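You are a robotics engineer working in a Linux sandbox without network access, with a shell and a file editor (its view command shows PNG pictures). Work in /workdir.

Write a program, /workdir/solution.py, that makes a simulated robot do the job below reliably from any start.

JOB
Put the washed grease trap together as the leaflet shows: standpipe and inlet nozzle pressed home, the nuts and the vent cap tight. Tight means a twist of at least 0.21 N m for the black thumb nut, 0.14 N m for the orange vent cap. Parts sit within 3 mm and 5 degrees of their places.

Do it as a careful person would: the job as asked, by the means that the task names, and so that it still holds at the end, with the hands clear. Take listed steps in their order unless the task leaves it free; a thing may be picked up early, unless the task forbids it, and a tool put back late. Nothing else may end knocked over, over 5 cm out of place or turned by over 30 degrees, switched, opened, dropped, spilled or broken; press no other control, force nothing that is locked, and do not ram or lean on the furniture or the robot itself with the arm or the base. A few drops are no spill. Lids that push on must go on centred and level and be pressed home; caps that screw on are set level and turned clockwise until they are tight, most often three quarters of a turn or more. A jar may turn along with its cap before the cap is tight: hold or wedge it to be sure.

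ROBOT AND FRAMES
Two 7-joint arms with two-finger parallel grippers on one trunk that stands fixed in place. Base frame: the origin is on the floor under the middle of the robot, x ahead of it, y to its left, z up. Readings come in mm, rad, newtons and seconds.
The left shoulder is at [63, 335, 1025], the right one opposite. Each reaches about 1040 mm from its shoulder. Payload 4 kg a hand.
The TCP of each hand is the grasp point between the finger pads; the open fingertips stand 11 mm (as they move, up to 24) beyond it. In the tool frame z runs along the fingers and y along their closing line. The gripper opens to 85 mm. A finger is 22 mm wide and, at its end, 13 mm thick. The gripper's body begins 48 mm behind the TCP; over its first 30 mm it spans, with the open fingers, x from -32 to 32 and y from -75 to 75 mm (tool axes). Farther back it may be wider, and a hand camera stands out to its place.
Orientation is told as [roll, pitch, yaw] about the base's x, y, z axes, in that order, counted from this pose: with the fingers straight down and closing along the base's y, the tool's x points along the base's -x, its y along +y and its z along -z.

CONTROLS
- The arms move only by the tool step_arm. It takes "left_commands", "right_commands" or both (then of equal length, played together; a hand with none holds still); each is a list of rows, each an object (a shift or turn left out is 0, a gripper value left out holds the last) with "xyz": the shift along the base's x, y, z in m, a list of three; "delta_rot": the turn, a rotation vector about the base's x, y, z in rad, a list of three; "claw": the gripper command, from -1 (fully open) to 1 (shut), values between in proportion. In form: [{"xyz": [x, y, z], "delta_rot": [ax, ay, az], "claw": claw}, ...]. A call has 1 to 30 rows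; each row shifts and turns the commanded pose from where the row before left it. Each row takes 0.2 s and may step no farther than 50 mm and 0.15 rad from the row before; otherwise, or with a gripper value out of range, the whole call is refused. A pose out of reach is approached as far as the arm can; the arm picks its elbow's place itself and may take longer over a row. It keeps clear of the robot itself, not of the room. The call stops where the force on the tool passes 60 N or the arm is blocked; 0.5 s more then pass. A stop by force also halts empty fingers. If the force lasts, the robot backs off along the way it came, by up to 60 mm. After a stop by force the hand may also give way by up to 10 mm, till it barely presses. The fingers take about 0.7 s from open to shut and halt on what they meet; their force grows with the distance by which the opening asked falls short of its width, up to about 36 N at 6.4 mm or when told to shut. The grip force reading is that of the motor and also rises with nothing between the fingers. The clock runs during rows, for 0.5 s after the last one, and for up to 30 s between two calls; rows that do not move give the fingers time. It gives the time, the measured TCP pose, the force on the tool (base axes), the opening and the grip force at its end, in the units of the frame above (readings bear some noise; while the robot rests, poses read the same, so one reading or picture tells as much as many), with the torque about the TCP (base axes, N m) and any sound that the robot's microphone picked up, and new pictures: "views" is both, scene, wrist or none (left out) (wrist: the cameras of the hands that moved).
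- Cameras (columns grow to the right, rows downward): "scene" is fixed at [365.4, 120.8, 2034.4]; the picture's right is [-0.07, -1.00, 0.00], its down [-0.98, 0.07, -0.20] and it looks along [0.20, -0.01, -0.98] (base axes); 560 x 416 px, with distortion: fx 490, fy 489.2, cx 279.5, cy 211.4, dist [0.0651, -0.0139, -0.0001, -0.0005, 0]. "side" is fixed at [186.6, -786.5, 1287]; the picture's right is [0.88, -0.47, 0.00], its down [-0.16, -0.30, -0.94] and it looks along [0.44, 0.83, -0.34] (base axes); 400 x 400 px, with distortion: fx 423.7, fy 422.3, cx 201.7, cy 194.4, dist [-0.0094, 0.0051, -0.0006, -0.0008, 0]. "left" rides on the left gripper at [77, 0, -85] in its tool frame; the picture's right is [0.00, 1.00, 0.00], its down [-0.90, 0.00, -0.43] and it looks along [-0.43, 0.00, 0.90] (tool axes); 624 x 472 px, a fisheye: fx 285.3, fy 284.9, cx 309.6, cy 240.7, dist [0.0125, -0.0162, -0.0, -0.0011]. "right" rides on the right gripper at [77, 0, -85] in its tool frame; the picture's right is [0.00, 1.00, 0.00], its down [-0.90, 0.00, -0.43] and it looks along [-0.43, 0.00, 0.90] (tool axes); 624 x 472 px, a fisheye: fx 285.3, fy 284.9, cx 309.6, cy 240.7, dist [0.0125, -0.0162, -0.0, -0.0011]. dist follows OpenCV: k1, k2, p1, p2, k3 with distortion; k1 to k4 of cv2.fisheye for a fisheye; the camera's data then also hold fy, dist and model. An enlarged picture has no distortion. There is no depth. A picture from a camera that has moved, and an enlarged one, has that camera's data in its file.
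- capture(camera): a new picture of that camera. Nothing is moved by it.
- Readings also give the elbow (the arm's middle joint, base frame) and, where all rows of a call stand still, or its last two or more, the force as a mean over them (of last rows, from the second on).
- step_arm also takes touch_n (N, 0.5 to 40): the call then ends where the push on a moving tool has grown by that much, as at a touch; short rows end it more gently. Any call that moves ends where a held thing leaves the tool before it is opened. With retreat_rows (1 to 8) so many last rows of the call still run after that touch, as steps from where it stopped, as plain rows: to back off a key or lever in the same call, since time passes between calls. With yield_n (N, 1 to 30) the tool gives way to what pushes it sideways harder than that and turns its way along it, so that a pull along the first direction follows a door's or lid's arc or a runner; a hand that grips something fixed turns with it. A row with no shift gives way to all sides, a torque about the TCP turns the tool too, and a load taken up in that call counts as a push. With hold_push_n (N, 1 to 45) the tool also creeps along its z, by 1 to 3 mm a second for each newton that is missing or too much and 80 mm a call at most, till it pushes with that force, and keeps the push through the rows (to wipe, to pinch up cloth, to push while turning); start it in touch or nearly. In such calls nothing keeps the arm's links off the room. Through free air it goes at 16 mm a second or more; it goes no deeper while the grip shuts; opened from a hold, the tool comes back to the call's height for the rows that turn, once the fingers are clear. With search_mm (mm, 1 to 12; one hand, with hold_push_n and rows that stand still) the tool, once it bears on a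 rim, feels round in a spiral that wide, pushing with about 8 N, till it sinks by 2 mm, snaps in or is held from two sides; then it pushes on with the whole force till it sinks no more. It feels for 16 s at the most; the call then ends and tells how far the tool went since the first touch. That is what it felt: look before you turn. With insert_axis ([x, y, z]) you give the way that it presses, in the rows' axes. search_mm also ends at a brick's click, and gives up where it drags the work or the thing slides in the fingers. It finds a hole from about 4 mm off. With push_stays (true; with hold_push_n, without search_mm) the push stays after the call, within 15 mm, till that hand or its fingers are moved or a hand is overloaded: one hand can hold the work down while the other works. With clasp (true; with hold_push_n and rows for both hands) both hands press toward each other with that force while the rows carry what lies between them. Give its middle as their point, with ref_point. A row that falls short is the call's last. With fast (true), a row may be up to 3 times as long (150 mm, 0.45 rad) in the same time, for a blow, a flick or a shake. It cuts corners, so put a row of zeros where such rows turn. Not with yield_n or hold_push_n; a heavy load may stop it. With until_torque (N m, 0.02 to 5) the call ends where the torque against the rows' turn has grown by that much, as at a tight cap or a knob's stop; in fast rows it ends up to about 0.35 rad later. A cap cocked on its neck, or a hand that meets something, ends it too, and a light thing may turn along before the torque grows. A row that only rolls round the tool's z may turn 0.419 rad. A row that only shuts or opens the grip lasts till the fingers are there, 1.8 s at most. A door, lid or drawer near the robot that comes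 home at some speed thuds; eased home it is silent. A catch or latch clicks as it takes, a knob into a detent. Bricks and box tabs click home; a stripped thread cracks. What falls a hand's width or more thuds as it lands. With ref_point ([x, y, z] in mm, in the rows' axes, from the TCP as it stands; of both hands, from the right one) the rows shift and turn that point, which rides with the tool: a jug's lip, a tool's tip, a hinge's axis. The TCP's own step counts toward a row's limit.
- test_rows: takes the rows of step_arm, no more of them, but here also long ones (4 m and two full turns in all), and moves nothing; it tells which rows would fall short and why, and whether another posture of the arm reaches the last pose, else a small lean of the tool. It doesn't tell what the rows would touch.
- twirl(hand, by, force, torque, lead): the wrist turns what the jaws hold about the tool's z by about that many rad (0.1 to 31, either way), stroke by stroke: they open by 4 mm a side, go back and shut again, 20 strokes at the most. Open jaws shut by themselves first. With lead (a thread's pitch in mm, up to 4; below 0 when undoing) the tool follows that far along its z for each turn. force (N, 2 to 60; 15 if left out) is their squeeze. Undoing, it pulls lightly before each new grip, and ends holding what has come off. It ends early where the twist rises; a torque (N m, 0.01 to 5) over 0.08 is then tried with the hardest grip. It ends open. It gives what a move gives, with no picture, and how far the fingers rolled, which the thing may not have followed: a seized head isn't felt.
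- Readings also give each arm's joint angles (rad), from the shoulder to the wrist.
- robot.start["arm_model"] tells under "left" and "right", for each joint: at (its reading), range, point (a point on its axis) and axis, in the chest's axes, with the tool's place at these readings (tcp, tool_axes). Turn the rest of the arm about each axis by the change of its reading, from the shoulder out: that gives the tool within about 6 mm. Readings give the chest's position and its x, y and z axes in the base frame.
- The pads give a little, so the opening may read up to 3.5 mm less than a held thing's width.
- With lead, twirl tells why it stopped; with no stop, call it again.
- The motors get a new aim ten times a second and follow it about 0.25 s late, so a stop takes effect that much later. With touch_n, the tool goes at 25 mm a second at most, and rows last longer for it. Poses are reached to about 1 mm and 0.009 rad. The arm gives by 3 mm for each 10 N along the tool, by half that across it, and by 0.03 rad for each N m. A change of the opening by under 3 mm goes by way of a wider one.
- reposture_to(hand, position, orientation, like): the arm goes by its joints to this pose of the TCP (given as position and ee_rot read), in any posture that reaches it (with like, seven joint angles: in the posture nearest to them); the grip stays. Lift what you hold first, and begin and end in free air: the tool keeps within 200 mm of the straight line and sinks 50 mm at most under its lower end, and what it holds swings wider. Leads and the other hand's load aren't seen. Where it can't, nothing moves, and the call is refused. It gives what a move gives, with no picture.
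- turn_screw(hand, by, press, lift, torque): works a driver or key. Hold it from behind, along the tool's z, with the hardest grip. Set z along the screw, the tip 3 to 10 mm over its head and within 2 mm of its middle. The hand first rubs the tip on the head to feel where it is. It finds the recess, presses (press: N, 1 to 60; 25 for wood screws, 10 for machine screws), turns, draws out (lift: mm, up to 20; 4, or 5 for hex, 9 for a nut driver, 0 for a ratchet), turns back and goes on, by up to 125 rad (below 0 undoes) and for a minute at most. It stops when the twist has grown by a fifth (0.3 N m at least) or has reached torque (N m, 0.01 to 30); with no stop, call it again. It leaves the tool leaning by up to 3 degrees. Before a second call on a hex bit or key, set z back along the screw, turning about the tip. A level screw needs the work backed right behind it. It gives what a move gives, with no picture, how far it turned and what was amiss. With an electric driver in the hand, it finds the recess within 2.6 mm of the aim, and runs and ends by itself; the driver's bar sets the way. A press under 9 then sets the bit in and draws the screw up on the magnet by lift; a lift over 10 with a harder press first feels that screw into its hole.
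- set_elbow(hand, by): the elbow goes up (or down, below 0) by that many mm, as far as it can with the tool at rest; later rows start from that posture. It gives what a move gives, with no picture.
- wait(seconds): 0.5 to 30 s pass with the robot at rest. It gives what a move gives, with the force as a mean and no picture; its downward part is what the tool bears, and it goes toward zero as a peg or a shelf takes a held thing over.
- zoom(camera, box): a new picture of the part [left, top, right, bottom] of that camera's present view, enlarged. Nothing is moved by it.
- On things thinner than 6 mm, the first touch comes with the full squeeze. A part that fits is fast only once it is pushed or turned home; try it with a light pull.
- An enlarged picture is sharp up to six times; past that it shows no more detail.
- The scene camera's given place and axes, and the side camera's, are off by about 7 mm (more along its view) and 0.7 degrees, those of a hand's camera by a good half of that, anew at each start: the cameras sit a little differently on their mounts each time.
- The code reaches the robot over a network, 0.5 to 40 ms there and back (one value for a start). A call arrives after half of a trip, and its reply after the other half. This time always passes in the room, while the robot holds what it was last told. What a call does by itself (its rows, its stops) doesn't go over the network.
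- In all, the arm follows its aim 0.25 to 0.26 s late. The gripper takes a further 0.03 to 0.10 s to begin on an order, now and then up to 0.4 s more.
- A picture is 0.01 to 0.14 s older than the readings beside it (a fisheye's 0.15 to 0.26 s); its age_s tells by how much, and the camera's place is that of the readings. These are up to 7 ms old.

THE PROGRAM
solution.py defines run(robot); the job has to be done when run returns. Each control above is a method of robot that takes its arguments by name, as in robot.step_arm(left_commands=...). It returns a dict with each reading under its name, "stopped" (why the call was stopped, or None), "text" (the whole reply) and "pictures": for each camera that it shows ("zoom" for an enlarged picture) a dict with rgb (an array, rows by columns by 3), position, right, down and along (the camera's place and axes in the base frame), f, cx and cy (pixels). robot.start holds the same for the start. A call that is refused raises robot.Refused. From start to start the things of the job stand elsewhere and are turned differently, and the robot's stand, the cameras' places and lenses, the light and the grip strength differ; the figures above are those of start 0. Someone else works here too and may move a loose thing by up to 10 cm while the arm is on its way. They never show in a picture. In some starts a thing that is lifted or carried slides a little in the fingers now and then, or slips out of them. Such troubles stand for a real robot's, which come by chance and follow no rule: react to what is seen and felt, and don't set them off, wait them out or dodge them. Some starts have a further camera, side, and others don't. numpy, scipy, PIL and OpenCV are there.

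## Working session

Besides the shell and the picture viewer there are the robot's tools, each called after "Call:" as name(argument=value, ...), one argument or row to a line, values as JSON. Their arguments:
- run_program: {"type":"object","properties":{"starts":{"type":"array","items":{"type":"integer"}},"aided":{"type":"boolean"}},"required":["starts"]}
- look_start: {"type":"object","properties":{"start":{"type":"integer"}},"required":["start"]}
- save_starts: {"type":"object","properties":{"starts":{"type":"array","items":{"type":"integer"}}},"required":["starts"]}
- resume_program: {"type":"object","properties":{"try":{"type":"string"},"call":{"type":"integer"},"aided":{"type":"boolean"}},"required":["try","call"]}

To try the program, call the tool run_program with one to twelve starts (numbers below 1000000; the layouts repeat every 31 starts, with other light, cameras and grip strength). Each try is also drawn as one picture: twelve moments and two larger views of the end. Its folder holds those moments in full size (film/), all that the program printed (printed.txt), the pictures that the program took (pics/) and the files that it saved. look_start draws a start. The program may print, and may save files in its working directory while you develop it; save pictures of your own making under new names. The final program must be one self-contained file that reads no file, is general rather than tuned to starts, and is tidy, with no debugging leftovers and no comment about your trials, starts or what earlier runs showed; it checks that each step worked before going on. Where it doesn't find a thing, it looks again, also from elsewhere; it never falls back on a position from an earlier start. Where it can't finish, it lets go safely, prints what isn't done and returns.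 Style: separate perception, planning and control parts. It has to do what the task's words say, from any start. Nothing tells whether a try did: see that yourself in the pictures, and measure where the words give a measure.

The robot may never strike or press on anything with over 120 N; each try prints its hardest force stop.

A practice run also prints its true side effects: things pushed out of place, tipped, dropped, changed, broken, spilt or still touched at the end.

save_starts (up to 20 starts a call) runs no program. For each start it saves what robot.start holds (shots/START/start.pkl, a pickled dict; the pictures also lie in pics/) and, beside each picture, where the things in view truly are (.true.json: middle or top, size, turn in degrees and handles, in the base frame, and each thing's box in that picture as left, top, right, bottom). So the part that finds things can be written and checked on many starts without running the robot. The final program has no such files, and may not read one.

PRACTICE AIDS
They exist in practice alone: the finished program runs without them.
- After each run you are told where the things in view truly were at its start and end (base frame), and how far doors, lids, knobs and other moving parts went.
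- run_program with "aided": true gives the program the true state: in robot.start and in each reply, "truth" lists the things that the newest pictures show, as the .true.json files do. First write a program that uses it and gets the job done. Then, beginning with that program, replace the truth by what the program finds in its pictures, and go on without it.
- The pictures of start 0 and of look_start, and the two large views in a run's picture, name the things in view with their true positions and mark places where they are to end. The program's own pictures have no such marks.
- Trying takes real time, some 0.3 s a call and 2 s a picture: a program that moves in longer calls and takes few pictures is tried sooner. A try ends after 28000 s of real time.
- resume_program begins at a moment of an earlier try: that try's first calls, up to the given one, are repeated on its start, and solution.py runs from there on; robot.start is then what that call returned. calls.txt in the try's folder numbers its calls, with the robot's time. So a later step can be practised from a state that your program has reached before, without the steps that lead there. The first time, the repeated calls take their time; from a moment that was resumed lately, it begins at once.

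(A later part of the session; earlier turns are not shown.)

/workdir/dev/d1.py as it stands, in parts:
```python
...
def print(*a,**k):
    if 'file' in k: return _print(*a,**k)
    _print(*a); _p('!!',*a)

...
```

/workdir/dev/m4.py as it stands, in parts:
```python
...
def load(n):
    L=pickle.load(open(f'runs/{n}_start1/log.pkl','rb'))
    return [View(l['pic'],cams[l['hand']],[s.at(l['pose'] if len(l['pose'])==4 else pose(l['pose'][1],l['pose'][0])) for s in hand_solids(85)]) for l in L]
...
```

```bash
cd /workdir; sed -n 330,620p dev/p7*.py; cat dev/d1.py dev/x7.py dev/b.sh dev/build.sh dev/lg.sh dev/ed.py
```

```text
        if kind.sway:
            tools.insert(0, self.face_view(arm, thing))
        views = [self.view_from(arm, tool, thing) for tool in tools if tool is not None]
        found = self.locate(views, thing, standing(kind, 5, 1.5))
        if not found.good(0.5):
            raise Missing(thing, "is not where it was")
        thing.frame = found.frame
        self.travel(arm, raised(tool_for(), kind.grip.bite + 8))
        if arm.move(tool_for(), 4, touch_n=5):
            raise Missing(thing, "or something beside it was touched too early")
        views.append(self.view(arm, thing))
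        found = self.locate(views, thing, standing(kind, 3, 3))
        thing.frame = found.frame if found.good(0.5) else thing.frame
        if not self.locate(views[1:], thing, standing(kind, 1, 1), reaches=(2,)).good(0.3, 0):
            raise Missing(thing, "is not between the fingers")
        arm.settle(tool_for(), 1.0)

    def pick(self, arm, thing, grasp):
        kind = thing.kind
        arm.grip(kind.grip.wide)
        self.reach_round(arm, thing, lambda: grasp.tool(kind, thing.frame))
        arm.grip(0)
        if abs(arm.opening - kind.grip.width) > min(3.5, 0.6 * kind.grip.width):
            arm.grip(kind.grip.wide)
            raise Missing(thing, "was not gripped as it should be")
        thing.frame = upright(thing.frame)
        tool = grasp.tool(kind, thing.frame, canted=False) if grasp.cant else arm.tool
        arm.load, arm.held, arm.origin = thing, inverse(tool) @ thing.frame, thing.frame
        arm.held[1, 3] -= apply(arm.held, [0, 0, kind.height - kind.grip.bite / 2])[1]

    def lift(self, arm):
        name = arm.load.kind.name
        stopped = arm.move(raised(arm.aim, 14), 5, touch_n=12)
        self.check_load(arm, stopped)
        if stopped:
            self.let_go(arm)
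            raise Failure(f"the {name} does not lift")

    def look_at_load(self, arm, from_side, doubt=2.0):
        """Updates how the part lies in the hand, if it has slid or turned by more than doubt."""
        thing, grip = arm.load, arm.load.kind.grip
        self.check_load(arm)
        views = [self.view(arm, thing)] + (self.watch(arm, thing) if from_side else [])
        pads = arm.tool @ level(z=fingertip(grip.width) - grip.bite / 2)
        expected, best = thing.frame, None
        for slide, pitch in SLIPS:
            thing.frame = pads @ nudge([0, 0, slide, 0, pitch * DEG, 0]) @ inverse(pads) @ expected
            found = self.locate(views, thing, [2.5, 0.5, 2.5, 0.004, 0.05, 0.008], pivot=pads)
            best = found if best is None or found.support > best.support + 0.05 else best
            if best.good(0.75, 0) or not best.count:
                break
        slid = best.good(0.5) and apart(thing.kind, best.frame, expected) > doubt
        thing.frame = best.frame if slid else expected
        arm.held = inverse(arm.tool) @ thing.frame

    def hold_at(self, arm, frame):
        return frame @ inverse(arm.held)

    def lower(self, arm, goal, force):
        """Lowers the load till it bears; returns how far above the goal it then is."""
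        depth = (arm.aim @ arm.held)[2, 3] - goal[2, 3] + 2 + force / 3
        self.check_load(arm, arm.move(raised(arm.aim, -depth), 2.5, touch_n=force))
        return arm.load.frame[2, 3] - goal[2, 3]

    def engaged(self, thing, step):
        """Whether a part already stands in the way into its place."""
        gap = (thing.frame - self.goal(step))[:3, 3]
        most = step.thread.travel + 3 if step.thread else step.entry - 3
        return length(gap[:2]) < 3.5 and -6 < gap[2] < most

    def press(self, arm, step, seat):
        """Pushes the load down onto its seat; tells whether it got there."""
        self.link.heard = ""
        gap = self.lower(arm, seat, step.force)
        if gap > 3:
            arm.feel_for_hole(max(step.force, 6))
            gap = self.lower(arm, seat, step.force)
        return gap < 3 and (not step.snaps or self.is_fast(arm))

    def insert(self, arm, step, spin):
        """Carries the load to its place and puts it in; a nut or cap onto its thread's start."""
        rest = step.thread.travel if step.thread else 0
        from_side = step.thread is None

        def seat(height=0.0):
            return raised(self.goal(step) @ level(yaw=spin), max(height, rest))

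        if self.engaged(arm.load, step) and self.press(arm, step, seat()):
            return
        self.lift(arm)
        for doubt in (2.0, 0.0, 0.0, 0.0):
            for _ in range(2):
                height = max(self.world.ceiling(arm.load) - seat()[2, 3] + rest, step.entry + 6)
                self.travel(arm, self.hold_at(arm, seat(height)))
                self.look_at_load(arm, from_side, doubt)
                if self.track_base(arm):
                    break
            self.travel(arm, self.hold_at(arm, seat(step.entry + 6)))
            self.look_at_load(arm, from_side, doubt)
            arm.settle(self.hold_at(arm, seat(step.entry + 4)))
            if step.entry > 30 and self.lower(arm, seat(step.entry - 14), 2.5) > 0.5:
                continue
            if self.press(arm, step, seat()):
                return
        raise Failure(f"the {step.kind.name} does not go into its place")

    def is_fast(self, arm):
        """Whether the load has snapped in, or else stays in its seat under a light pull."""
        if "snap" in self.link.heard:
            return True
        arm.aim = arm.tool
        arm.move(raised(arm.aim, 1.8), 1)
        arm.play([{}] * 3)
        fast = arm.reading("ft_force")[2] < -2.5
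        arm.move(raised(arm.aim, -3.5), 1)
        return fast

    def let_go(self, arm):
        thing, arm.load = arm.load, None
        thing.frame = upright(thing.frame)
        arm.grip(thing.kind.grip.loose)
        arm.move(arm.reach.drawn_in(raised(arm.aim, thing.kind.grip.bite + 6)), 8)

    def set_down(self, arm, frame):
        self.lift(arm)
        self.travel(arm, self.hold_at(arm, raised(frame, 36)))
        self.look_at_load(arm, from_side=False)
        arm.settle(self.hold_at(arm, raised(frame, 34)))
        self.lower(arm, frame, 3)
        self.let_go(arm)

    def carry(self, thing, transfer, put):
        """Picks a part up and puts it as told; if that fails, it goes back where it was."""
        arm = self.use(transfer.hand, thing.frame[:3, 3])
        self.pick(arm, thing, transfer.grasp)
        try:
            put(arm)
        except Failure:
            if arm.load is not None:
                self.set_down(self.use(arm.hand), arm.origin)
            raise
        if arm.origin[2, 3] < BENCH + 6:
            self.world.free_spots.append(arm.origin)
        return arm

    def bring(self, thing, step):
        """Takes a part to its place, by way of a free spot if no one grasp will do."""
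        goal = self.goal(step)
        transfer = plan_transfer(self.reaches, self.world, thing, thing.frame, goal, step.entry)
        if transfer is None:
            relay = plan_relay(self.reaches, self.world, thing, goal, step.entry)
            if relay is not None:
                spot, first = relay
                self.carry(thing, first, lambda arm: self.set_down(arm, spot @ level(yaw=first.spin)))
                transfer = plan_transfer(self.reaches, self.world, thing, thing.frame, goal,
                                         step.entry)
        if transfer is None:
            raise Failure(f"no hand can take the {thing.kind.name} to its place")
        arm = self.carry(thing, transfer, lambda arm: self.insert(arm, step, transfer.spin))
        self.let_go(arm)
        return arm

    def swing(self, arm, tool_at, heading, pace, **options):
        """Takes the hand round a nut to a heading; returns why it stopped early, or None."""
        start = arm.reach.split(arm.aim)[1]
        headings = np.linspace(start, heading, int(abs(heading - start) / pace) + 2)[1:]
        return arm.follow([tool_at(one) for one in headings], **options)

    def run_down(self, arm, step, stroke, tool_at):
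        """Turns a nut or cap with a light grip, stroke by stroke, till it resists."""
        grip, thread = step.kind.grip, step.thread
        quick = {"pace": 0.4, "fast": True} if stroke.lean < 6 * DEG else {"pace": 0.145}
        turns = thread.travel / thread.pitch + 3
        for _ in range(int(turns * 2 * np.pi / (stroke.first - stroke.last))):
            self.swing(arm, tool_at, stroke.first, **quick)
            arm.grip(grip.width - 4)
            seated = self.swing(arm, tool_at, stroke.last, until_torque=0.11, **quick)
            arm.grip(grip.loose)
            if seated:
                return

    def tighten(self, arm, thing, step, stroke, tool_at):
        """Turns slowly with the hardest grip; tells whether the twist was reached."""
        middle, proofs = (stroke.first + stroke.last) / 2, 0
        for margin in (1.7, 1.5, 1.35, 1.25, 1.25, 1.15, 1.15):
            self.swing(arm, tool_at, middle + 27 * DEG, 0.145)
            arm.grip(0)
            slack = max(0.0, -arm.twist_about(thing.frame[:3, 3]))
            stopped = self.swing(arm, tool_at, middle - 27 * DEG, 0.035,
                                 until_torque=margin * step.thread.twist + slack)
            arm.grip(step.kind.grip.loose)
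            proofs += "torque" in (stopped or "")
            if proofs == 2:
                break
        return proofs > 0

    def screw(self, thing, step):
        """Runs a nut or cap down its thread and tightens it."""
        kind, height = thing.kind, self.goal(step)[2, 3]
        stroke = plan_stroke(self.reaches, self.world, thing, level(*thing.frame[:2, 3], height))
        if stroke is None:
            raise Failure(f"no hand can turn the {kind.name}")

        def tool_at(heading):
            return grasp_pose(kind, level(*thing.frame[:2, 3], height), heading, stroke.lean)

        arm = self.use(stroke.hand)
        arm.grip(kind.grip.loose)
        self.reach_round(arm, thing, lambda: tool_at((stroke.first + stroke.last) / 2))
        self.run_down(arm, step, stroke, tool_at)
        tight = self.tighten(arm, thing, step, stroke, tool_at)
        arm.move(arm.reach.drawn_in(raised(arm.aim, 25)), 8)
        if not tight:
            raise Missing(thing, "does not get tight")
        thing.frame = level(*thing.frame[:2, 3], height)
        return arm

    def check(self, arm, thing, step):
        """Looks at a part that was put in; raises unless it is in its place."""
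        views = [self.view(arm, thing)]
        self.travel(arm, arm.reach.drawn_in(raised(arm.aim, max(40, self.headroom(arm, arm.aim)))))
        views += [self.view(arm, thing)] + self.watch(arm, thing)
        found = self.locate(views, thing, standing(thing.kind, 3, 3))
        if not found.good(0.4):
            raise Missing(thing, "is not seen in its place")
        thing.frame = found.frame
        if self.off(thing, step) > 2.5:
            self.track_base(arm)
        if self.off(thing, step) > 3:
            raise Failure(f"the {thing.kind.name} is not quite in its place")
        thing.frame = level(*thing.frame[:2, 3], self.goal(step)[2, 3], yaw_of(thing.frame))

    def off(self, thing, step):
        """How far a part is from its place; it cannot be below its seat, so that counts less."""
        gap = (thing.frame - self.goal(step))[:3, 3]
        return length([*gap[:2], max(gap[2], -gap[2] / 2)])

    def do(self, step):
        """Does one step of the leaflet, in a few attempts if need be."""
        for attempts_left in range(4, -1, -1):
            try:
                thing = self.choose(step)
                if not (step.thread and self.engaged(thing, step)):
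                    arm = self.bring(thing, step)
                if step.thread:
                    arm = self.screw(thing, step)
                self.check(arm, thing, step)
                thing.fitted = True
                return
            except Missing as missing:
                if not attempts_left:
                    raise
                print(f"{missing}; looking again")
                self.find_again(missing.thing, step)
            except Failure as failure:
                if isinstance(failure, Lost) or not attempts_left:
                    raise
                print(f"{failure}; trying again")

    def withdraw(self, arm):
        """Sets down what a hand still holds and takes the hand clear."""
        if arm.load is not None:
            self.set_down(arm, arm.origin)
        if self.world.things:
            self.park(arm)


def run(robot):
    fitter = Fitter(robot)
    undone = list(STEPS)
    try:
        fitter.find_tank()
        fitter.survey()
        while undone:
            fitter.do(undone[0])
            undone.pop(0)
    except (Failure, robot.Refused) as failure:
        print(f"Stopped: {failure}. Not done: {', '.join(step.kind.name for step in undone)}.")
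    for arm in fitter.arms.values():
        try:
            fitter.withdraw(arm)
        except (Failure, robot.Refused) as failure:
            print(f"The {arm.hand} hand could not be taken clear: {failure}.")


# ---- dev hooks
import pickle, time
def _d(F): return f"({F[0,3]:.1f},{F[1,3]:.1f},{F[2,3]:.1f}) y{yaw_of(F)/DEG:.1f} t{tilt_of(F)/DEG:.1f}"
_LOG=open('log.txt','w'); _T0=time.time(); _L=[None]; _V=[]
def _p(*a):
    print(f"{_L[0].latest['time_s'] if _L[0] else 0:.0f}/{time.time()-_T0:.0f} c{getattr(_L[0],'n',0)}",*a,file=_LOG,flush=True)
def _vd(v): return dict(pic=v.data,cam=[n for n,c in _E[0].cameras.items() if c is v.camera][0],err=v.camera.error.copy(),gains=v.camera.gains,screens=[(s.frame,s.half,s.round) for s in v.screens.solids])
_E=[None]
def _wrap(owner,name,after):
    f=getattr(owner,name) if not isinstance(owner,dict) else owner[name]
    def g(*a,**k):
        r=f(*a,**k); after(r,*a,**k); return r
    if isinstance(owner,dict): owner[name]=g
    else: setattr(owner,name,g)
def _call(r,self,control,**k):
    _L[0]=self; self.n=getattr(self,'n',0)+1
    if 'truth' in r and r['truth'] and r.get('pictures'):
        self.truth=r['truth']; K=self.__dict__.setdefault('known',{})
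        hands=[np.array(self.latest[h+'_position']) for h in HANDS]
        for t in r['truth']:
            c=np.array(t['centre']); old=K.setdefault(t['name'],[]); n={'black thumb nut':4,'green baffle':2}.get(t['name'],1)
            d=[length(c-o) for o in old]
            if len(old)<n and min(d+[99])>20: old.append(c); continue
            if min(d)>3:
                others=[np.array(u['centre']) for u in r['truth'] if u['name']==t['name'] and u is not t]
                i=min(range(len(old)),key=lambda i:d[i]+1e4*any(length(old[i]-o)<3 for o in others))
                if min(length(c-h) for h in hands)>90 or 'tank' in t['name']: _p('   @ TRUTH moved',t['name'],old[i],'->',c,'tilt',t['tilt'])
                old[i]=c
    t=[l for l in r['text'].split('\n') if l.startswith(('heard','left hand','right hand','stopped','the left','the right'))]
    if t and not (len(t)==1 and 'torque grew' in t[0] and 0): _p('   #',control,[q for q in k if 'commands' not in q],' '.join(t).replace('the force on the tool changed by as much as was asked','touch').split('; the commanded')[0][:170])
_wrap(Link,'call',_call)
_wrap(Eyes,'__init__',lambda r,s,l:_E.__setitem__(0,s))
def _tr(kind,F):
    key=kind.name.replace('lid','trap lid').replace('vent ','').replace('blue tray','blue draining')
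    c=apply(F,[0,0,{'tank':72}.get(kind.name,kind.height/2)])
    ts=[t for t in getattr(_L[0],'truth',[]) if key in t['name']]
    if not ts: return ''
    t=min(ts,key=lambda t:length(np.array(t['centre'])-c))
    return f" | err {np.round(c-t['centre'],1)}"+(f" y{wrap(kind.symmetry*(yaw_of(F)-t['yaw']*DEG))/DEG/kind.symmetry:.1f}" if kind.symmetry else '')+f" t{t['tilt']}"
def _loc(r,self,views,thing,freedom,**k):
    import sys
    who=sys._getframe(2).f_code.co_name
    _V.append(1); n=len(_V)
    if who=='look_at_load' and views is _PV[0][0]:
        if r.support<_PV[0][1]+0.05: return
    _PV[0]=(views,r.support)
    if _SAVE:
        o=self.world.solids(without=thing)
        pickle.dump(dict(views=[_vd(v.behind(o)) for v in views],kind=thing.kind.name,start=thing.frame,frame=r.frame,freedom=freedom,opts=k,who=who,truth=getattr(_L[0],'truth',None)),open(f'fit{n:03d}.pkl','wb'))
    _p(f' fit{n} {who} {thing.kind.name} {_d(r.frame)} s{r.support:.2f} n{r.count} d{np.round((r.frame-thing.frame)[:3,3],1)}'+_tr(thing.kind,r.frame))
_SAVE=True; _PV=[(None,0)]
_wrap(Mover,'locate',_loc)
def _srch(r,views,kind,places,*a,**k):
    _p(f' search {kind.name}:',[f'{_d(f.frame)} s{f.support:.2f} n{f.count}' for f in r])
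_wrap(globals(),'search',_srch)
_wrap(globals(),'calibrate',lambda r,views,t:_p(' calib',_d(r.frame),r.support,len(views),_tr(TANK,r.frame),[np.round(_E[0].cameras[h].error/[1,1,1,DEG,DEG,DEG],2) for h in HANDS]))
_wrap(globals(),'plan_transfer',lambda r,re,w,t,f,g,e:_p('PLAN',t.kind.name,_d(f),'->',_d(g),r and f"{r.hand} head {wrap(yaw_of(f)+r.grasp.heading)/DEG:.0f} lean {r.grasp.lean/DEG:.0f} cant {r.grasp.cant/DEG:.0f} end {wrap(yaw_of(g)+r.grasp.heading+r.spin)/DEG:.0f} m{r.grasp.merit:.0f}"))
_wrap(globals(),'plan_stroke',lambda r,*a:_p('STROKE',r and f"{r.hand} lean {r.lean/DEG:.0f} {r.first/DEG:.0f}..{r.last/DEG:.0f}"))
_wrap(Fitter,'lower',lambda r,s,arm,g,f:_p(f'  lower gap {r:.1f} xy {np.round((arm.load.frame-g)[:2,3],1)} F',arm.reading('ft_force')))
_wrap(Fitter,'pick',lambda r,s,arm,t,g:_p(f'  picked w {arm.opening} f {arm.reading("grasp_force")}'))
def _sv(r,self,*a):
    pickle.dump([_vd(v) for v in r],open(f'survey{self.link.n}.pkl','wb'))
_wrap(Scout,'look_along',_sv)
_wrap(Scout,'seek',lambda r,s,v,*a:_sv(v,s))
_print=print
def print(*a,**k):
    if 'file' in k: return _print(*a,**k)
    _print(*a); _p('!!',*a)

def _dump(f,i):
    w=f.world
    st=dict(things=[(t.kind.name,t.frame,t.fitted) for t in w.things],fix=[(s.frame,s.half,s.round) for s in w.fixtures],spots=w.free_spots,
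        cams={n:c.error for n,c in f.eyes.cameras.items()},reaches=list(f.reaches),gauged=f.gauged,aims={h:a.aim for h,a in f.arms.items()},posts=f.posts,start=dict(_START[0]),call=f.link.n,step=i)
    pickle.dump(st,open(f'state{i:02d}.pkl','wb')); _p(f'===== STEP {i} {STEPS[i].kind.name if i<len(STEPS) else "end"} at call {f.link.n}')
_START=[None]
_do=Fitter.do
def _do2(self,step):
    _dump(self,[s is step for s in STEPS].index(True)); return _do(self,step)
Fitter.do=_do2
_run=run
RESUME=None; LAST=13
def run(robot):
    global STEPS_TODO
    if RESUME is None:
        _START[0]=robot.start
        if LAST==13: return _run(robot)
        f=Fitter(robot); f.find_tank(); f.survey(); first=0
    else:
        import glob,types
        st=pickle.load(open(f'/workdir/runs/{RESUME[0]}/state{RESUME[1]:02d}.pkl','rb'))
        _START[0]=st['start']
        f=Fitter(types.SimpleNamespace(start=st['start'])); f.link.robot=robot; f.link.latest=robot.start; f.link.n=st['call']; _L[0]=f.link
        K={k.name:k for k in (TANK,GREEN,YELLOW,PIPE,BELL,BASKET,LID,NUT,CAP,NOZZLE)}
        w=f.world; w.things=[Thing(K[n],F,b) for n,F,b in st['things']]; w.fixtures=[Solid(*s) for s in st['fix']]; w.free_spots=st['spots']
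        for n,e in st['cams'].items(): f.eyes.cameras[n].gauge(e)
        f.reaches={h:f.arms[h].reach for h in st['reaches']}; f.gauged=st['gauged']; f.posts=st.get('posts',{})
        for h,a in st['aims'].items(): f.arms[h].aim=a
        if 'left_position' not in robot.start: f.link.call('wait',seconds=0.5)
        first=RESUME[1]
    for step in STEPS[first:LAST]: f.do(step)
    _dump(f,LAST)

# ---- torque probe after the job
import resource
_F=[None]
_wrap(Fitter,'__init__',lambda r,s,robot:_F.__setitem__(0,s))
_run2=run
def _probe(f):
    for step in STEPS:
        if not step.thread: continue
        try: goal=f.goal(step)
        except IndexError: return
        ts=[t for t in f.world.every(step.kind) if t.fitted and length((t.frame-goal)[:3,3])<5]
        if not ts: continue
        thing=ts[0]; kind=thing.kind; height=goal[2,3]
        stroke=plan_stroke(f.reaches,f.world,thing,level(*thing.frame[:2,3],height))
        if stroke is None: continue
        tool_at=lambda h:grasp_pose(kind,level(*thing.frame[:2,3],height),h,stroke.lean)
        arm=f.use(stroke.hand); arm.grip(kind.grip.loose); mid=(stroke.first+stroke.last)/2
        f.reach_round(arm,thing,lambda:tool_at(mid)); arm.grip(0); out=[]
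        for i in range(0,16):
            arm.follow([tool_at(mid-i*3*DEG)]*6)
            ts=[t for t in f.link.latest.get('truth',[]) if length(np.array(t['centre'])-apply(thing.frame,[0,0,9]))<8]
            out.append((round((mid-arm.reach.split(arm.tool)[1])/DEG),round(float(arm.twist_about(thing.frame[:3,3])),2),round(ts[0]['yaw']) if ts else None,arm.opening))
            if out[-1][1]>2.4*step.thread.twist: break
        _p('PROBE',kind.name,stroke.lean/DEG,arm.reading('grasp_force'),' '.join(f'{a}:{b}/y{c}/w{d}' for a,b,c,d in out))
        arm.grip(kind.grip.loose); arm.move(arm.reach.drawn_in(raised(arm.aim,25)),8)
def run(robot):
    _run2(robot); _p('===== STEP 13 end, MB',resource.getrusage(0).ru_maxrss/1e3)
    if PROBE:
        try: _probe(_F[0])
        except Failure as e: _p('probe failed',e)
        for arm in _F[0].arms.values(): _F[0].withdraw(arm)
PROBE=True
#!/bin/bash
# b.sh [RESUME] [LAST]
echo "RESUME=${1:-None}; LAST=${2:-13}" > /tmp/opt.py; /workdir/dev/build.sh /workdir/dev/d1.py /tmp/opt.py $3
#!/bin/bash
cd /workdir; cat dev/p[0-9]*.py "$@" > solution.py; python3 -m py_compile solution.py
#!/bin/bash
# lg.sh run_start [fromstep] [tostep]
f=$(ls -d /workdir/runs/$1*)/log.txt
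awk -v a=${2:--1} -v b=${3:-99} 'BEGIN{s=-1} /===== STEP/{s=$5} s>=a&&s<=b' $f | sed 's/ t0\.0//g; s/  */ /g; s/\[ /[/g; s/step_arm //; s/reach_round/rr/; s/look_at_load/load/; s/stopped in row/row/; s/ (\(left\|right\) hand)//' | cut -c1-170
def sub(f,a,b,n=1):
    f=f if '/' in f else [g for g in __import__('glob').glob('/workdir/dev/'+f+'_*.py')][0]
    s=open(f).read(); assert a in s,(f,a); open(f,'w').write(s.replace(a,b,n))
def rep(f,start,end,new):
    f=f if '/' in f else [g for g in __import__('glob').glob('/workdir/dev/'+f+'_*.py')][0]
    s=open(f).read(); i=s.index(start); j=s.index(end,i+1) if end else len(s); open(f,'w').write(s[:i]+new+s[j:])
```

```bash
cd /workdir; dev/lg.sh 024_start0 7 9 | head -60; echo ------; dev/lg.sh 024_start6 9 10 | head -60; ls runs/024_start0 | grep -v fit | head -40;  ls runs/024_start6 | grep -v fit | head -40; cat dev/tools.py
```

```text
737/1358 c461 ===== STEP 7 thumb nut at call 461
737/1359 c461 PLAN thumb nut (577.6,283.6,843.9) y0.0 -> (739.8,-34.5,970.0) y82.7 None
737/1361 c461 PLAN thumb nut (759.5,-186.9,845.5) y6.9 -> (739.8,-34.5,970.0) y82.7 right head 7 lean 25 cant 0 end 23 m35
737/1363 c461 PLAN thumb nut (577.6,283.6,843.9) y0.0 -> (759.5,-186.9,845.5) y6.9 None
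737/1364 c461 PLAN thumb nut (631.4,-145.1,842.9) y90.2 -> (739.8,-34.5,970.0) y82.7 right head 30 lean 20 cant 0 end 23 m35
737/1367 c461 PLAN thumb nut (577.6,283.6,843.9) y0.0 -> (631.4,-145.1,842.9) y90.2 None
737/1369 c461 PLAN thumb nut (631.0,-144.9,844.6) y15.2 -> (739.8,-34.5,970.0) y82.7 right head 30 lean 20 cant 0 end 23 m35
737/1371 c461 PLAN thumb nut (577.6,283.6,843.9) y0.0 -> (631.0,-144.9,844.6) y15.2 None
737/1373 c461 PLAN thumb nut (631.5,-190.2,842.6) y90.1 -> (739.8,-34.5,970.0) y82.7 right head 30 lean 20 cant 0 end 23 m34
737/1374 c461 PLAN thumb nut (577.6,283.6,843.9) y0.0 -> (631.5,-190.2,842.6) y90.1 None
737/1376 c461 PLAN thumb nut (632.0,-234.7,843.2) y90.2 -> (739.8,-34.5,970.0) y82.7 right head -15 lean 20 cant 0 end 23 m34
737/1377 c461 PLAN thumb nut (577.6,283.6,843.9) y0.0 -> (632.0,-234.7,843.2) y90.2 None
737/1379 c461 PLAN thumb nut (618.3,-278.4,843.1) y0.0 -> (739.8,-34.5,970.0) y82.7 left head -45 lean 30 cant 0 end -22 m35
737/1381 c461 PLAN thumb nut (577.6,283.6,843.9) y0.0 -> (618.3,-278.4,843.1) y0.0 None
737/1382 c461 PLAN thumb nut (751.7,-324.9,843.7) y0.0 -> (739.8,-34.5,970.0) y82.7 right head 0 lean 25 cant 0 end 23 m35
737/1383 c461 PLAN thumb nut (577.6,283.6,843.9) y0.0 -> (751.7,-324.9,843.7) y0.0 None
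737/1385 c461 PLAN thumb nut (760.0,415.3,843.2) y-89.9 -> (739.8,-34.5,970.0) y82.7 left head 0 lean 25 cant 0 end -22 m35
737/1386 c461 PLAN thumb nut (577.6,283.6,843.9) y0.0 -> (760.0,415.3,843.2) y-89.9 None
737/1386 c461 !! no hand can take the thumb nut to its place; trying again
737/1388 c461 PLAN thumb nut (577.6,283.6,843.9) y0.0 -> (739.8,-34.5,970.0) y82.7 None
737/1389 c461 PLAN thumb nut (759.5,-186.9,845.5) y6.9 -> (739.8,-34.5,970.0) y82.7 right head 7 lean 25 cant 0 end 23 m35
737/1390 c461 PLAN thumb nut (577.6,283.6,843.9) y0.0 -> (759.5,-186.9,845.5) y6.9 None
737/1392 c461 PLAN thumb nut (631.4,-145.1,842.9) y90.2 -> (739.8,-34.5,970.0) y82.7 right head 30 lean 20 cant 0 end 23 m35
737/1394 c461 PLAN thumb nut (577.6,283.6,843.9) y0.0 -> (631.4,-145.1,842.9) y90.2 None
737/1395 c461 PLAN thumb nut (631.0,-144.9,844.6) y15.2 -> (739.8,-34.5,970.0) y82.7 right head 30 lean 20 cant 0 end 23 m35
737/1398 c461 PLAN thumb nut (577.6,283.6,843.9) y0.0 -> (631.0,-144.9,844.6) y15.2 None
737/1401 c461 PLAN thumb nut (631.5,-190.2,842.6) y90.1 -> (739.8,-34.5,970.0) y82.7 right head 30 lean 20 cant 0 end 23 m34
737/1403 c461 PLAN thumb nut (577.6,283.6,843.9) y0.0 -> (631.5,-190.2,842.6) y90.1 None
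737/1405 c461 PLAN thumb nut (632.0,-234.7,843.2) y90.2 -> (739.8,-34.5,970.0) y82.7 right head -15 lean 20 cant 0 end 23 m34
737/1408 c461 PLAN thumb nut (577.6,283.6,843.9) y0.0 -> (632.0,-234.7,843.2) y90.2 None
737/1409 c461 PLAN thumb nut (618.3,-278.4,843.1) y0.0 -> (739.8,-34.5,970.0) y82.7 left head -45 lean 30 cant 0 end -22 m35
737/1411 c461 PLAN thumb nut (577.6,283.6,843.9) y0.0 -> (618.3,-278.4,843.1) y0.0 None
737/1412 c461 PLAN thumb nut (751.7,-324.9,843.7) y0.0 -> (739.8,-34.5,970.0) y82.7 right head 0 lean 25 cant 0 end 23 m35
737/1413 c461 PLAN thumb nut (577.6,283.6,843.9) y0.0 -> (751.7,-324.9,843.7) y0.0 None
737/1414 c461 PLAN thumb nut (760.0,415.3,843.2) y-89.9 -> (739.8,-34.5,970.0) y82.7 left head 0 lean 25 cant 0 end -22 m35
737/1415 c461 PLAN thumb nut (577.6,283.6,843.9) y0.0 -> (760.0,415.3,843.2) y-89.9 None
737/1415 c461 !! no hand can take the thumb nut to its place; trying again
737/1416 c461 PLAN thumb nut (577.6,283.6,843.9) y0.0 -> (739.8,-34.5,970.0) y82.7 None
737/1417 c461 PLAN thumb nut (759.5,-186.9,845.5) y6.9 -> (739.8,-34.5,970.0) y82.7 right head 7 lean 25 cant 0 end 23 m35
737/1419 c461 PLAN thumb nut (577.6,283.6,843.9) y0.0 -> (759.5,-186.9,845.5) y6.9 None
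737/1420 c461 PLAN thumb nut (631.4,-145.1,842.9) y90.2 -> (739.8,-34.5,970.0) y82.7 right head 30 lean 20 cant 0 end 23 m35
737/1422 c461 PLAN thumb nut (577.6,283.6,843.9) y0.0 -> (631.4,-145.1,842.9) y90.2 None
737/1424 c461 PLAN thumb nut (631.0,-144.9,844.6) y15.2 -> (739.8,-34.5,970.0) y82.7 right head 30 lean 20 cant 0 end 23 m35
737/1426 c461 PLAN thumb nut (577.6,283.6,843.9) y0.0 -> (631.0,-144.9,844.6) y15.2 None
737/1427 c461 PLAN thumb nut (631.5,-190.2,842.6) y90.1 -> (739.8,-34.5,970.0) y82.7 right head 30 lean 20 cant 0 end 23 m34
737/1429 c461 PLAN thumb nut (577.6,283.6,843.9) y0.0 -> (631.5,-190.2,842.6) y90.1 None
737/1431 c461 PLAN thumb nut (632.0,-234.7,843.2) y90.2 -> (739.8,-34.5,970.0) y82.7 right head -15 lean 20 cant 0 end 23 m34
737/1434 c461 PLAN thumb nut (577.6,283.6,843.9) y0.0 -> (632.0,-234.7,843.2) y90.2 None
737/1436 c461 PLAN thumb nut (618.3,-278.4,843.1) y0.0 -> (739.8,-34.5,970.0) y82.7 left head -45 lean 30 cant 0 end -22 m35
737/1438 c461 PLAN thumb nut (577.6,283.6,843.9) y0.0 -> (618.3,-278.4,843.1) y0.0 None
737/1440 c461 PLAN thumb nut (751.7,-324.9,843.7) y0.0 -> (739.8,-34.5,970.0) y82.7 right head 0 lean 25 cant 0 end 23 m35
737/1441 c461 PLAN thumb nut (577.6,283.6,843.9) y0.0 -> (751.7,-324.9,843.7) y0.0 None
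737/1442 c461 PLAN thumb nut (760.0,415.3,843.2) y-89.9 -> (739.8,-34.5,970.0) y82.7 left head 0 lean 25 cant 0 end -22 m35
737/1444 c461 PLAN thumb nut (577.6,283.6,843.9) y0.0 -> (760.0,415.3,843.2) y-89.9 None
737/1444 c461 !! no hand can take the thumb nut to its place; trying again
737/1445 c461 PLAN thumb nut (577.6,283.6,843.9) y0.0 -> (739.8,-34.5,970.0) y82.7 None
737/1447 c461 PLAN thumb nut (759.5,-186.9,845.5) y6.9 -> (739.8,-34.5,970.0) y82.7 right head 7 lean 25 cant 0 end 23 m35
737/1448 c461 PLAN thumb nut (577.6,283.6,843.9) y0.0 -> (759.5,-186.9,845.5) y6.9 None
737/1449 c461 PLAN thumb nut (631.4,-145.1,842.9) y90.2 -> (739.8,-34.5,970.0) y82.7 right head 30 lean 20 cant 0 end 23 m35
737/1451 c461 PLAN thumb nut (577.6,283.6,843.9) y0.0 -> (631.4,-145.1,842.9) y90.2 None
------
1032/1815 c633 ===== STEP 9 thumb nut at call 633
1032/1817 c633 PLAN thumb nut (550.4,405.6,843.1) y0.0 -> (699.8,93.9,970.0) y-89.1 left head 15 lean 10 cant 0 end -14 m35
1047/1833 c638 fit70 rr thumb nut (549.4,404.4,842.2) y0.0 s0.93 n61 d[-1. -1.2 -0.9] | err [-0.6 -0.6 -1.3] t0
1052/1839 c642 fit71 rr thumb nut (549.7,404.5,843.9) y0.0 s0.94 n122 d[0.3 0.1 1.7] | err [-0.3 -0.5 0.4] t0
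1052/1839 c642 fit72 rr thumb nut (549.6,404.5,843.8) y0.0 s0.97 n61 d[-0.1 -0. -0.2] | err [-0.4 -0.5 0.3] t0
1055/1843 c645 picked w 29.4 f 39.0
1061/1853 c647 # [] left hand out of reach, approached as far as the arm can: row 17 (row 17: joint 1 at its end (1 is at the shoulder); short by 32.0 mm and 0.052 rad)
1061/1853 c647 !! Stopped: it found no way there; nothing moved. Not done: thumb nut, thumb nut, vent cap, inlet nozzle.
1062/1854 c648 # ['touch_n'] left hand out of reach, approached as far as the arm can: row 2 (row 2: joint 1 at its end (1 is at the shoulder); short by 4.0 mm and 0.0 ra
1067/1861 c652 fit73 load thumb nut (549.3,404.0,878.7) y-0.3 t0.3 s0.95 n61 d[-1.1 -0.8 -1.9] | err [-1.7 -1. -1.8] t1
1074/1869 c656 # ['touch_n'] row 15: touch
1074/1869 c656 lower gap -1.7 xy [-0.3 -0.4] F [-0.1, 0.3, 0.9]
calls.txt
film.png
log.txt
printed.txt
solution.py
calls.txt
film.png
log.txt
printed.txt
solution.py
import sys,pickle,json,glob,time; sys.path[:0]=['/workdir','/workdir/dev']
import types,numpy as np,cv2,mont
S=types.ModuleType('S'); sys.modules['S']=S
exec(compile(''.join(open(f).read() for f in sorted(glob.glob('/workdir/dev/p[0-9]*.py'))),'S','exec'),S.__dict__)
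from S import *
np.set_printoptions(suppress=True,linewidth=170,precision=2)
def draw(view,items,crop=True,size=460,screens=False):
    im=view.data['rgb']; pts=[]
    for k,f in items:
        l=outline(view,k,f); pts.append(view.project(apply(f,l.points)))
    P=np.vstack(pts) if pts else np.zeros((0,2))
    if crop and len(P):
        c=(P.min(0)+P.max(0))/2; r=np.ptp(P,axis=0).max()/2*1.25+8
    else: c=np.array(im.shape[1::-1])/2; r=max(im.shape[:2])/2
    s=size/2/r; M=np.array([[s,0,size/2-s*c[0]],[0,s,size/2-s*c[1]]])
    o=cv2.warpAffine(im,M,(size,size),flags=cv2.INTER_CUBIC)
    for p in P: cv2.circle(o,tuple(np.round(M@[*p,1]).astype(int).tolist()),1,(255,0,255),-1)
    if screens:
        for b in view.screens.solids:
            q=view.project(b.corners()); 
            if np.abs(q).max()<3000: cv2.polylines(o,[cv2.convexHull((np.c_[q,np.ones(len(q))]@M.T).astype(np.int32))],True,(0,255,255))
    return o
def desc(f):
    F=f.frame if hasattr(f,'support') else f
    return f"{F[:3,3]} yaw {yaw_of(F)/DEG:.2f} tilt {tilt_of(F)/DEG:.2f}"+(f" sup {f.support:.2f} n {f.count}" if hasattr(f,'support') else '')
KINDS={k.name:k for k in (TANK,GREEN,YELLOW,PIPE,BELL,BASKET,LID,NUT,CAP,NOZZLE,TRAY,LEAFLET)}
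def mkview(d):
    c=Camera(d['pic']); c.gains=d['gains']; c.gauge(d['err'])
    return View(d['pic'],c,[Solid(*s) for s in d['screens']])
def loadfit(run,n):
    r=glob.glob(f'/workdir/runs/{run}*')[0]
    d=pickle.load(open(f'{r}/fit{n:03d}.pkl','rb')); d['views']=[mkview(v) for v in d['views']]; d['kind']=KINDS[d['kind']]
    return d
def showfits(run,ns,out='/workdir/v/f.png',size=420,cols=4,crop=True):
    ims=[]
    for n in ns:
        d=loadfit(run,n)
        for v in d['views']:
            o=draw(v,[(d['kind'],d['frame'])],crop,size); cv2.putText(o,f"{n} {d['who']}",(4,14),0,.5,(255,255,0),1); ims.append(o)
    sheet(ims,out,cols)
def sheet(ims,out,cols=4):
    cols=min(cols,len(ims)); ims=list(ims)+[np.zeros_like(ims[0])]*(-len(ims)%cols)
    cv2.imwrite(out,np.vstack([np.hstack(ims[i:i+cols]) for i in range(0,len(ims),cols)])[...,::-1])
if __name__=='__main__':
    ims=[]; run=None
    for a in sys.argv[1:]:
        if '_' in a: run=a; continue
        d=loadfit(run,int(a))
        for v in d['views']:
            o=draw(v,[(d['kind'],d['frame'])],True,400); cv2.putText(o,f"{a} {d['who']}",(4,14),0,.5,(255,255,0),1); ims.append(o)
    sheet(ims,'/workdir/v/f.png',4)
```

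```bash
cd /workdir; grep PROBE runs/024_start[3457]/log.txt | cut -c1-330
```

```text
runs/024_start3/log.txt:1695/3085 c1005 PROBE thumb nut 0.0 41.2 0:0.09/y-177/w29.7 3:0.4/y-179/w29.7 6:0.33/y178/w29.7 8:0.5/y176/w29.7 12:0.34/y174/w29.7 14:0.07/y174/w30.1 18:0.27/y174/w30.1 21:0.3/y174/w30.1 24:-0.16/y174/w29.4 27:-0.07/y173/w29.4 30:-0.28/y173/w29.0 33:0.21/y173/w29.0 35:0.28/y173/w29.0 38:0.31/y172/w29.0 4
runs/024_start3/log.txt:1746/3208 c1034 PROBE thumb nut 25.0 40.8 0:-0.01/y-143/w29.1 3:0.05/y-143/w29.1 6:0.09/y-145/w28.6 9:0.3/y-148/w29.2 11:0.33/y-149/w29.2 14:0.35/y-152/w29.2 17:0.29/y-154/w29.2 20:0.32/y-157/w29.2 24:0.34/y-158/w29.5 27:0.22/y-159/w29.5 30:0.48/y-159/w30.3 33:0.14/y-159/w30.3 36:0.38/y-159/w30.3 39:0.15/
runs/024_start3/log.txt:1796/3334 c1065 PROBE thumb nut 5.0 40.4 0:-0.09/y-33/w29.1 3:0.2/y-33/w29.1 6:0.12/y-35/w28.6 9:0.24/y-37/w28.6 12:0.3/y-40/w28.9 14:0.28/y-42/w28.9 18:0.28/y-45/w28.9 20:0.38/y-47/w28.9 23:0.34/y-49/w28.9 26:0.35/y-51/w29.4 30:0.42/y-51/w29.4 33:0.27/y-52/w29.4 36:0.27/y-52/w30.0 39:0.17/y-52/w30.0 42:0
runs/024_start3/log.txt:1837/3442 c1093 PROBE thumb nut 0.0 41.2 0:-0.04/y158/w29.0 3:0.33/y156/w29.0 6:0.23/y153/w29.0 9:0.31/y150/w29.0 11:0.43/y148/w29.0 14:0.16/y146/w29.0 17:0.27/y143/w29.0 20:0.27/y141/w29.5 24:0.2/y141/w29.5 26:0.13/y141/w30.0 30:0.29/y141/w30.0 33:0.04/y140/w30.0 36:0.17/y140/w30.0 39:0.12/y140/w29.4 42:
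runs/024_start3/log.txt:1862/3497 c1112 PROBE vent cap 0.0 40.7 0:-0.04/y-178/w29.9 3:0.18/y-179/w29.6 6:0.19/y-179/w29.6 9:0.09/y-179/w29.6 11:0.27/y-179/w29.6 14:0.51/y-179/w29.6
runs/024_start4/log.txt:1746/3130 c1029 PROBE thumb nut 0.0 32.9 0:0.07/y29/w29.4 3:0.26/y26/w29.4 5:0.23/y24/w29.4 8:0.35/y21/w29.4 11:0.23/y21/w29.9 14:0.11/y21/w29.9 18:0.23/y20/w29.9 20:0.18/y20/w29.9 24:0.1/y20/w29.7 27:-0.02/y20/w29.7 30:0.02/y20/w29.3 33:0.14/y20/w29.0 35:0.3/y18/w29.2 38:0.26/y16/w29.2 41:0.39/y13/w29.2 
runs/024_start4/log.txt:1777/3207 c1051 PROBE thumb nut 25.0 33.2 0:-0.02/y52/w29.7 3:-0.03/y52/w29.3 5:0.13/y52/w29.3 9:0.13/y49/w28.6 12:0.22/y47/w28.6 15:0.2/y45/w29.3 17:0.22/y42/w29.3 20:0.3/y40/w29.3 23:0.51/y37/w29.3
runs/024_start4/log.txt:1829/3337 c1082 PROBE thumb nut 25.0 32.3 0:-0.04/y-20/w29.6 3:0.2/y-20/w29.6 6:0.06/y-20/w29.4 9:0.16/y-20/w29.4 12:0.15/y-20/w29.4 14:0.33/y-21/w29.4 17:0.43/y-24/w29.4 20:0.32/y-25/w29.4 23:0.43/y-25/w29.4 27:0.15/y-25/w29.9 30:0.27/y-26/w29.9 33:0.1/y-26/w29.9 36:-0.03/y-26/w29.9 39:0.23/y-26/w29.7 42
runs/024_start4/log.txt:1878/3463 c1111 PROBE thumb nut 0.0 32.8 0:-0.02/y151/w29.1 3:0.36/y150/w28.7 5:0.03/y149/w29.2 8:0.26/y146/w29.2 11:0.09/y144/w29.2 14:0.18/y142/w29.2 18:0.24/y141/w29.7 21:0.15/y141/w29.7 24:0.27/y141/w30.3 27:0.02/y141/w30.3 30:0.11/y141/w30.3 33:-0.04/y140/w29.7 36:0.12/y140/w29.7 39:0.18/y140/w29.2 4
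runs/024_start4/log.txt:1897/3495 c1126 PROBE vent cap 0.0 32.8 0:-0.01/y-106/w30.0 2:0.34/y-107/w30.0
runs/024_start5/log.txt:1692/2935 c993 PROBE thumb nut 0.0 44.8 0:-0.12/y66/w29.9 3:-0.05/y64/w29.9 6:0.01/y64/w29.9 9:0.18/y64/w29.9 12:0.22/y64/w29.7 15:-0.21/y64/w29.2 18:0.11/y64/w29.2 21:0.24/y63/w29.2 23:0.5/y61/w29.2 27:0.41/y58/w29.2 29:0.02/y56/w29.2 32:0.3/y54/w29.2 35:0.51/y52/w29.2
runs/024_start5/log.txt:1743/3049 c1026 PROBE thumb nut 29.999999999999996 44.8 0:0.09/y103/w29.6 2:0.28/y100/w29.6 5:0.45/y97/w29.6 8:0.38/y95/w29.6 11:0.31/y94/w29.6 14:0.45/y93/w29.8 17:0.24/y93/w29.8 21:0.26/y93/w29.8 24:-0.02/y93/w29.8 27:0.18/y93/w29.5 30:-0.13/y93/w29.5 33:-0.01/y93/w29.2 35:0.43/y93/w28.7 38:0.12/y92/w29
runs/024_start5/log.txt:1792/3173 c1055 PROBE thumb nut 14.999999999999998 44.5 0:-0.0/y-116/w29.4 2:0.26/y-119/w29.4 5:0.34/y-121/w29.4 8:0.21/y-124/w29.4 11:0.47/y-126/w29.4 14:0.27/y-127/w30.0 17:0.21/y-127/w30.0 21:0.16/y-127/w30.0 24:0.04/y-127/w30.0 27:0.22/y-127/w29.6 30:-0.0/y-127/w29.6 33:0.12/y-128/w29.3 35:0.31/y-128/
runs/024_start5/log.txt:1835/3297 c1083 PROBE thumb nut 0.0 45.3 0:-0.22/y60/w29.2 3:0.1/y60/w29.2 5:0.27/y59/w28.9 8:0.27/y57/w29.1 11:0.37/y54/w29.1 14:0.34/y52/w29.1 17:0.27/y50/w29.1 20:0.41/y47/w29.1 23:0.4/y45/w29.1 26:0.5/y43/w29.6 29:0.43/y42/w29.6 33:0.22/y42/w30.2 35:0.21/y42/w30.2 39:0.31/y42/w30.2 42:0.06/y41/w30.2 4
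runs/024_start5/log.txt:1861/3330 c1099 PROBE vent cap 0.0 44.9 0:0.02/y18/w29.7 2:0.41/y17/w29.7
runs/024_start7/log.txt:2253/4520 c1313 PROBE thumb nut 0.0 29.4 0:0.02/y-139/w29.8 3:0.04/y-139/w29.6 6:0.07/y-139/w29.6 9:-0.12/y-139/w29.2 12:-0.03/y-139/w29.1 15:0.24/y-140/w29.4 18:0.25/y-142/w29.4 20:0.32/y-144/w29.4 23:0.22/y-146/w29.8 26:0.18/y-146/w29.8 30:0.2/y-146/w30.1 33:0.21/y-146/w30.1 36:0.22/y-147/w30.1 39:0.02/
runs/024_start7/log.txt:2294/4629 c1341 PROBE thumb nut 10.0 29.5 0:0.1/y-58/w29.2 3:0.16/y-60/w29.2 5:0.35/y-63/w29.2 8:0.2/y-66/w29.2 11:0.25/y-68/w29.7 15:0.23/y-68/w29.7 18:0.26/y-68/w29.7 21:0.16/y-69/w29.7 24:0.02/y-69/w29.7 27:0.11/y-69/w29.7 30:0.19/y-69/w29.6 33:0.04/y-69/w29.6 36:0.19/y-69/w29.3 39:0.29/y-69/w28.8 42:0
runs/024_start7/log.txt:2343/4748 c1372 PROBE thumb nut 25.0 30.4 0:-0.04/y40/w30.2 3:-0.01/y39/w29.6 6:0.08/y39/w29.6 9:0.02/y39/w29.3 12:0.24/y39/w29.0 15:0.22/y37/w29.3 17:0.31/y35/w29.3 21:0.5/y32/w29.3 23:0.11/y32/w29.7 27:0.16/y32/w29.7 30:0.21/y31/w30.0 33:0.26/y31/w30.0 36:0.1/y31/w30.0 39:0.11/y31/w30.0 42:0.01/y31/w29.
runs/024_start7/log.txt:2391/4866 c1402 PROBE thumb nut 0.0 29.7 0:-0.17/y106/w30.3 3:-0.07/y106/w30.3 6:0.07/y106/w30.3 9:-0.02/y106/w29.8 12:0.07/y106/w29.8 15:-0.21/y106/w29.3 18:0.07/y105/w28.9 21:0.09/y104/w29.1 24:0.33/y102/w29.1 27:0.18/y100/w29.1 30:0.35/y97/w29.1 33:0.32/y97/w29.6 36:0.1/y96/w29.6 39:0.14/y96/w30.1 42:0
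```

```bash
cd /workdir; dev/lg.sh 024_start0 -1 -1 | cut -c1-250 | tail -22; grep -n "search" runs/024_start0/log.txt | cut -c1-400 | tail -12; ls shots | head -30; ls shots/0 shots/0/pics; python3 -c "
import json
for t in json.load(open('shots/0/pics/000_scene.true.json')): print(t)
" | cut -c1-220
```

```text
20/40 c10 search tank: ['(663.9,87.8,842.0) y83.6 s0.97 n186']
34/65 c14 search tank: ['(677.3,79.5,849.1) y82.7 s0.82 n186']
134/193 c67 calib (669.9,80.5,840.0) y82.7 0.9569243156199678 16 | err [-0.1 0.5 0. ] y-0.3 t0 [array([2.28, 5.6 , 8.84, 0.05, 0.14, -0.07]), array([4.08, -1.67, -7.46, -
190/338 c100 search lid: ['(760.4,416.1,843.2) y-89.9 s0.96 n678']
190/365 c100 search yellow baffle: ['(632.1,-234.4,844.1) y90.2 t2.4 s0.87 n689']
190/406 c100 search green baffle: ['(632.3,-143.6,840.8) y90.2 t2.3 s0.70 n565', '(632.2,-189.4,844.8) y90.2 t2.1 s0.62 n530']
190/479 c100 search strainer basket: ['(761.4,-186.9,841.9) y6.9 s0.99 n479']
190/498 c100 search standpipe: ['(752.2,-323.8,844.3) y0.0 s0.81 n484']
190/507 c100 search siphon bell: ['(619.3,-277.9,843.3) y0.0 s0.98 n249']
190/519 c100 search inlet nozzle: ['(624.6,-395.8,839.7) y0.0 s0.87 n411']
190/523 c100 search vent cap: []
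190/541 c100 search thumb nut: ['(660.5,624.1,840.1) y0.0 s0.97 n145', '(606.6,620.9,839.8) y0.0 s0.98 n122', '(577.6,283.6,843.9) y0.0 s0.98 n95', '(602.3,408.9,844.0) y
190/551 c100 search blue tray: ['(703.4,415.7,841.1) y90.1 s0.89 n1185']
190/556 c100 search leaflet: ['(840.3,39.5,839.2) y-89.5 s0.65 n790']
2:34/65 c14  search tank: ['(677.3,79.5,849.1) y82.7 t0.0 s0.82 n186']
4:190/338 c100  search lid: ['(760.4,416.1,843.2) y-89.9 t0.0 s0.96 n678']
5:190/365 c100  search yellow baffle: ['(632.1,-234.4,844.1) y90.2 t2.4 s0.87 n689']
6:190/406 c100  search green baffle: ['(632.3,-143.6,840.8) y90.2 t2.3 s0.70 n565', '(632.2,-189.4,844.8) y90.2 t2.1 s0.62 n530']
7:190/479 c100  search strainer basket: ['(761.4,-186.9,841.9) y6.9 t0.0 s0.99 n479']
8:190/498 c100  search standpipe: ['(752.2,-323.8,844.3) y0.0 t0.0 s0.81 n484']
9:190/507 c100  search siphon bell: ['(619.3,-277.9,843.3) y0.0 t0.0 s0.98 n249']
10:190/519 c100  search inlet nozzle: ['(624.6,-395.8,839.7) y0.0 t0.0 s0.87 n411']
11:190/523 c100  search vent cap: []
12:190/541 c100  search thumb nut: ['(660.5,624.1,840.1) y0.0 t0.0 s0.97 n145', '(606.6,620.9,839.8) y0.0 t0.0 s0.98 n122', '(577.6,283.6,843.9) y0.0 t0.0 s0.98 n95', '(602.3,408.9,844.0) y0.0 t0.0 s1.00 n61']
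13:190/551 c100  search blue tray: ['(703.4,415.7,841.1) y90.1 t0.0 s0.89 n1185']
14:190/556 c100  search leaflet: ['(840.3,39.5,839.2) y-89.5 t0.0 s0.65 n790']
0
1
10
11
12
13
14
15
16
17
18
19
2
3
4
5
6
7
8
9
shots/0:
pics
start.pkl

shots/0/pics:
000_left.json
000_left.png
000_left.true.json
000_right.json
000_right.png
000_right.true.json
000_scene.json
000_scene.png
000_scene.true.json
000_side.json
000_side.png
000_side.true.json
time_s
things
```

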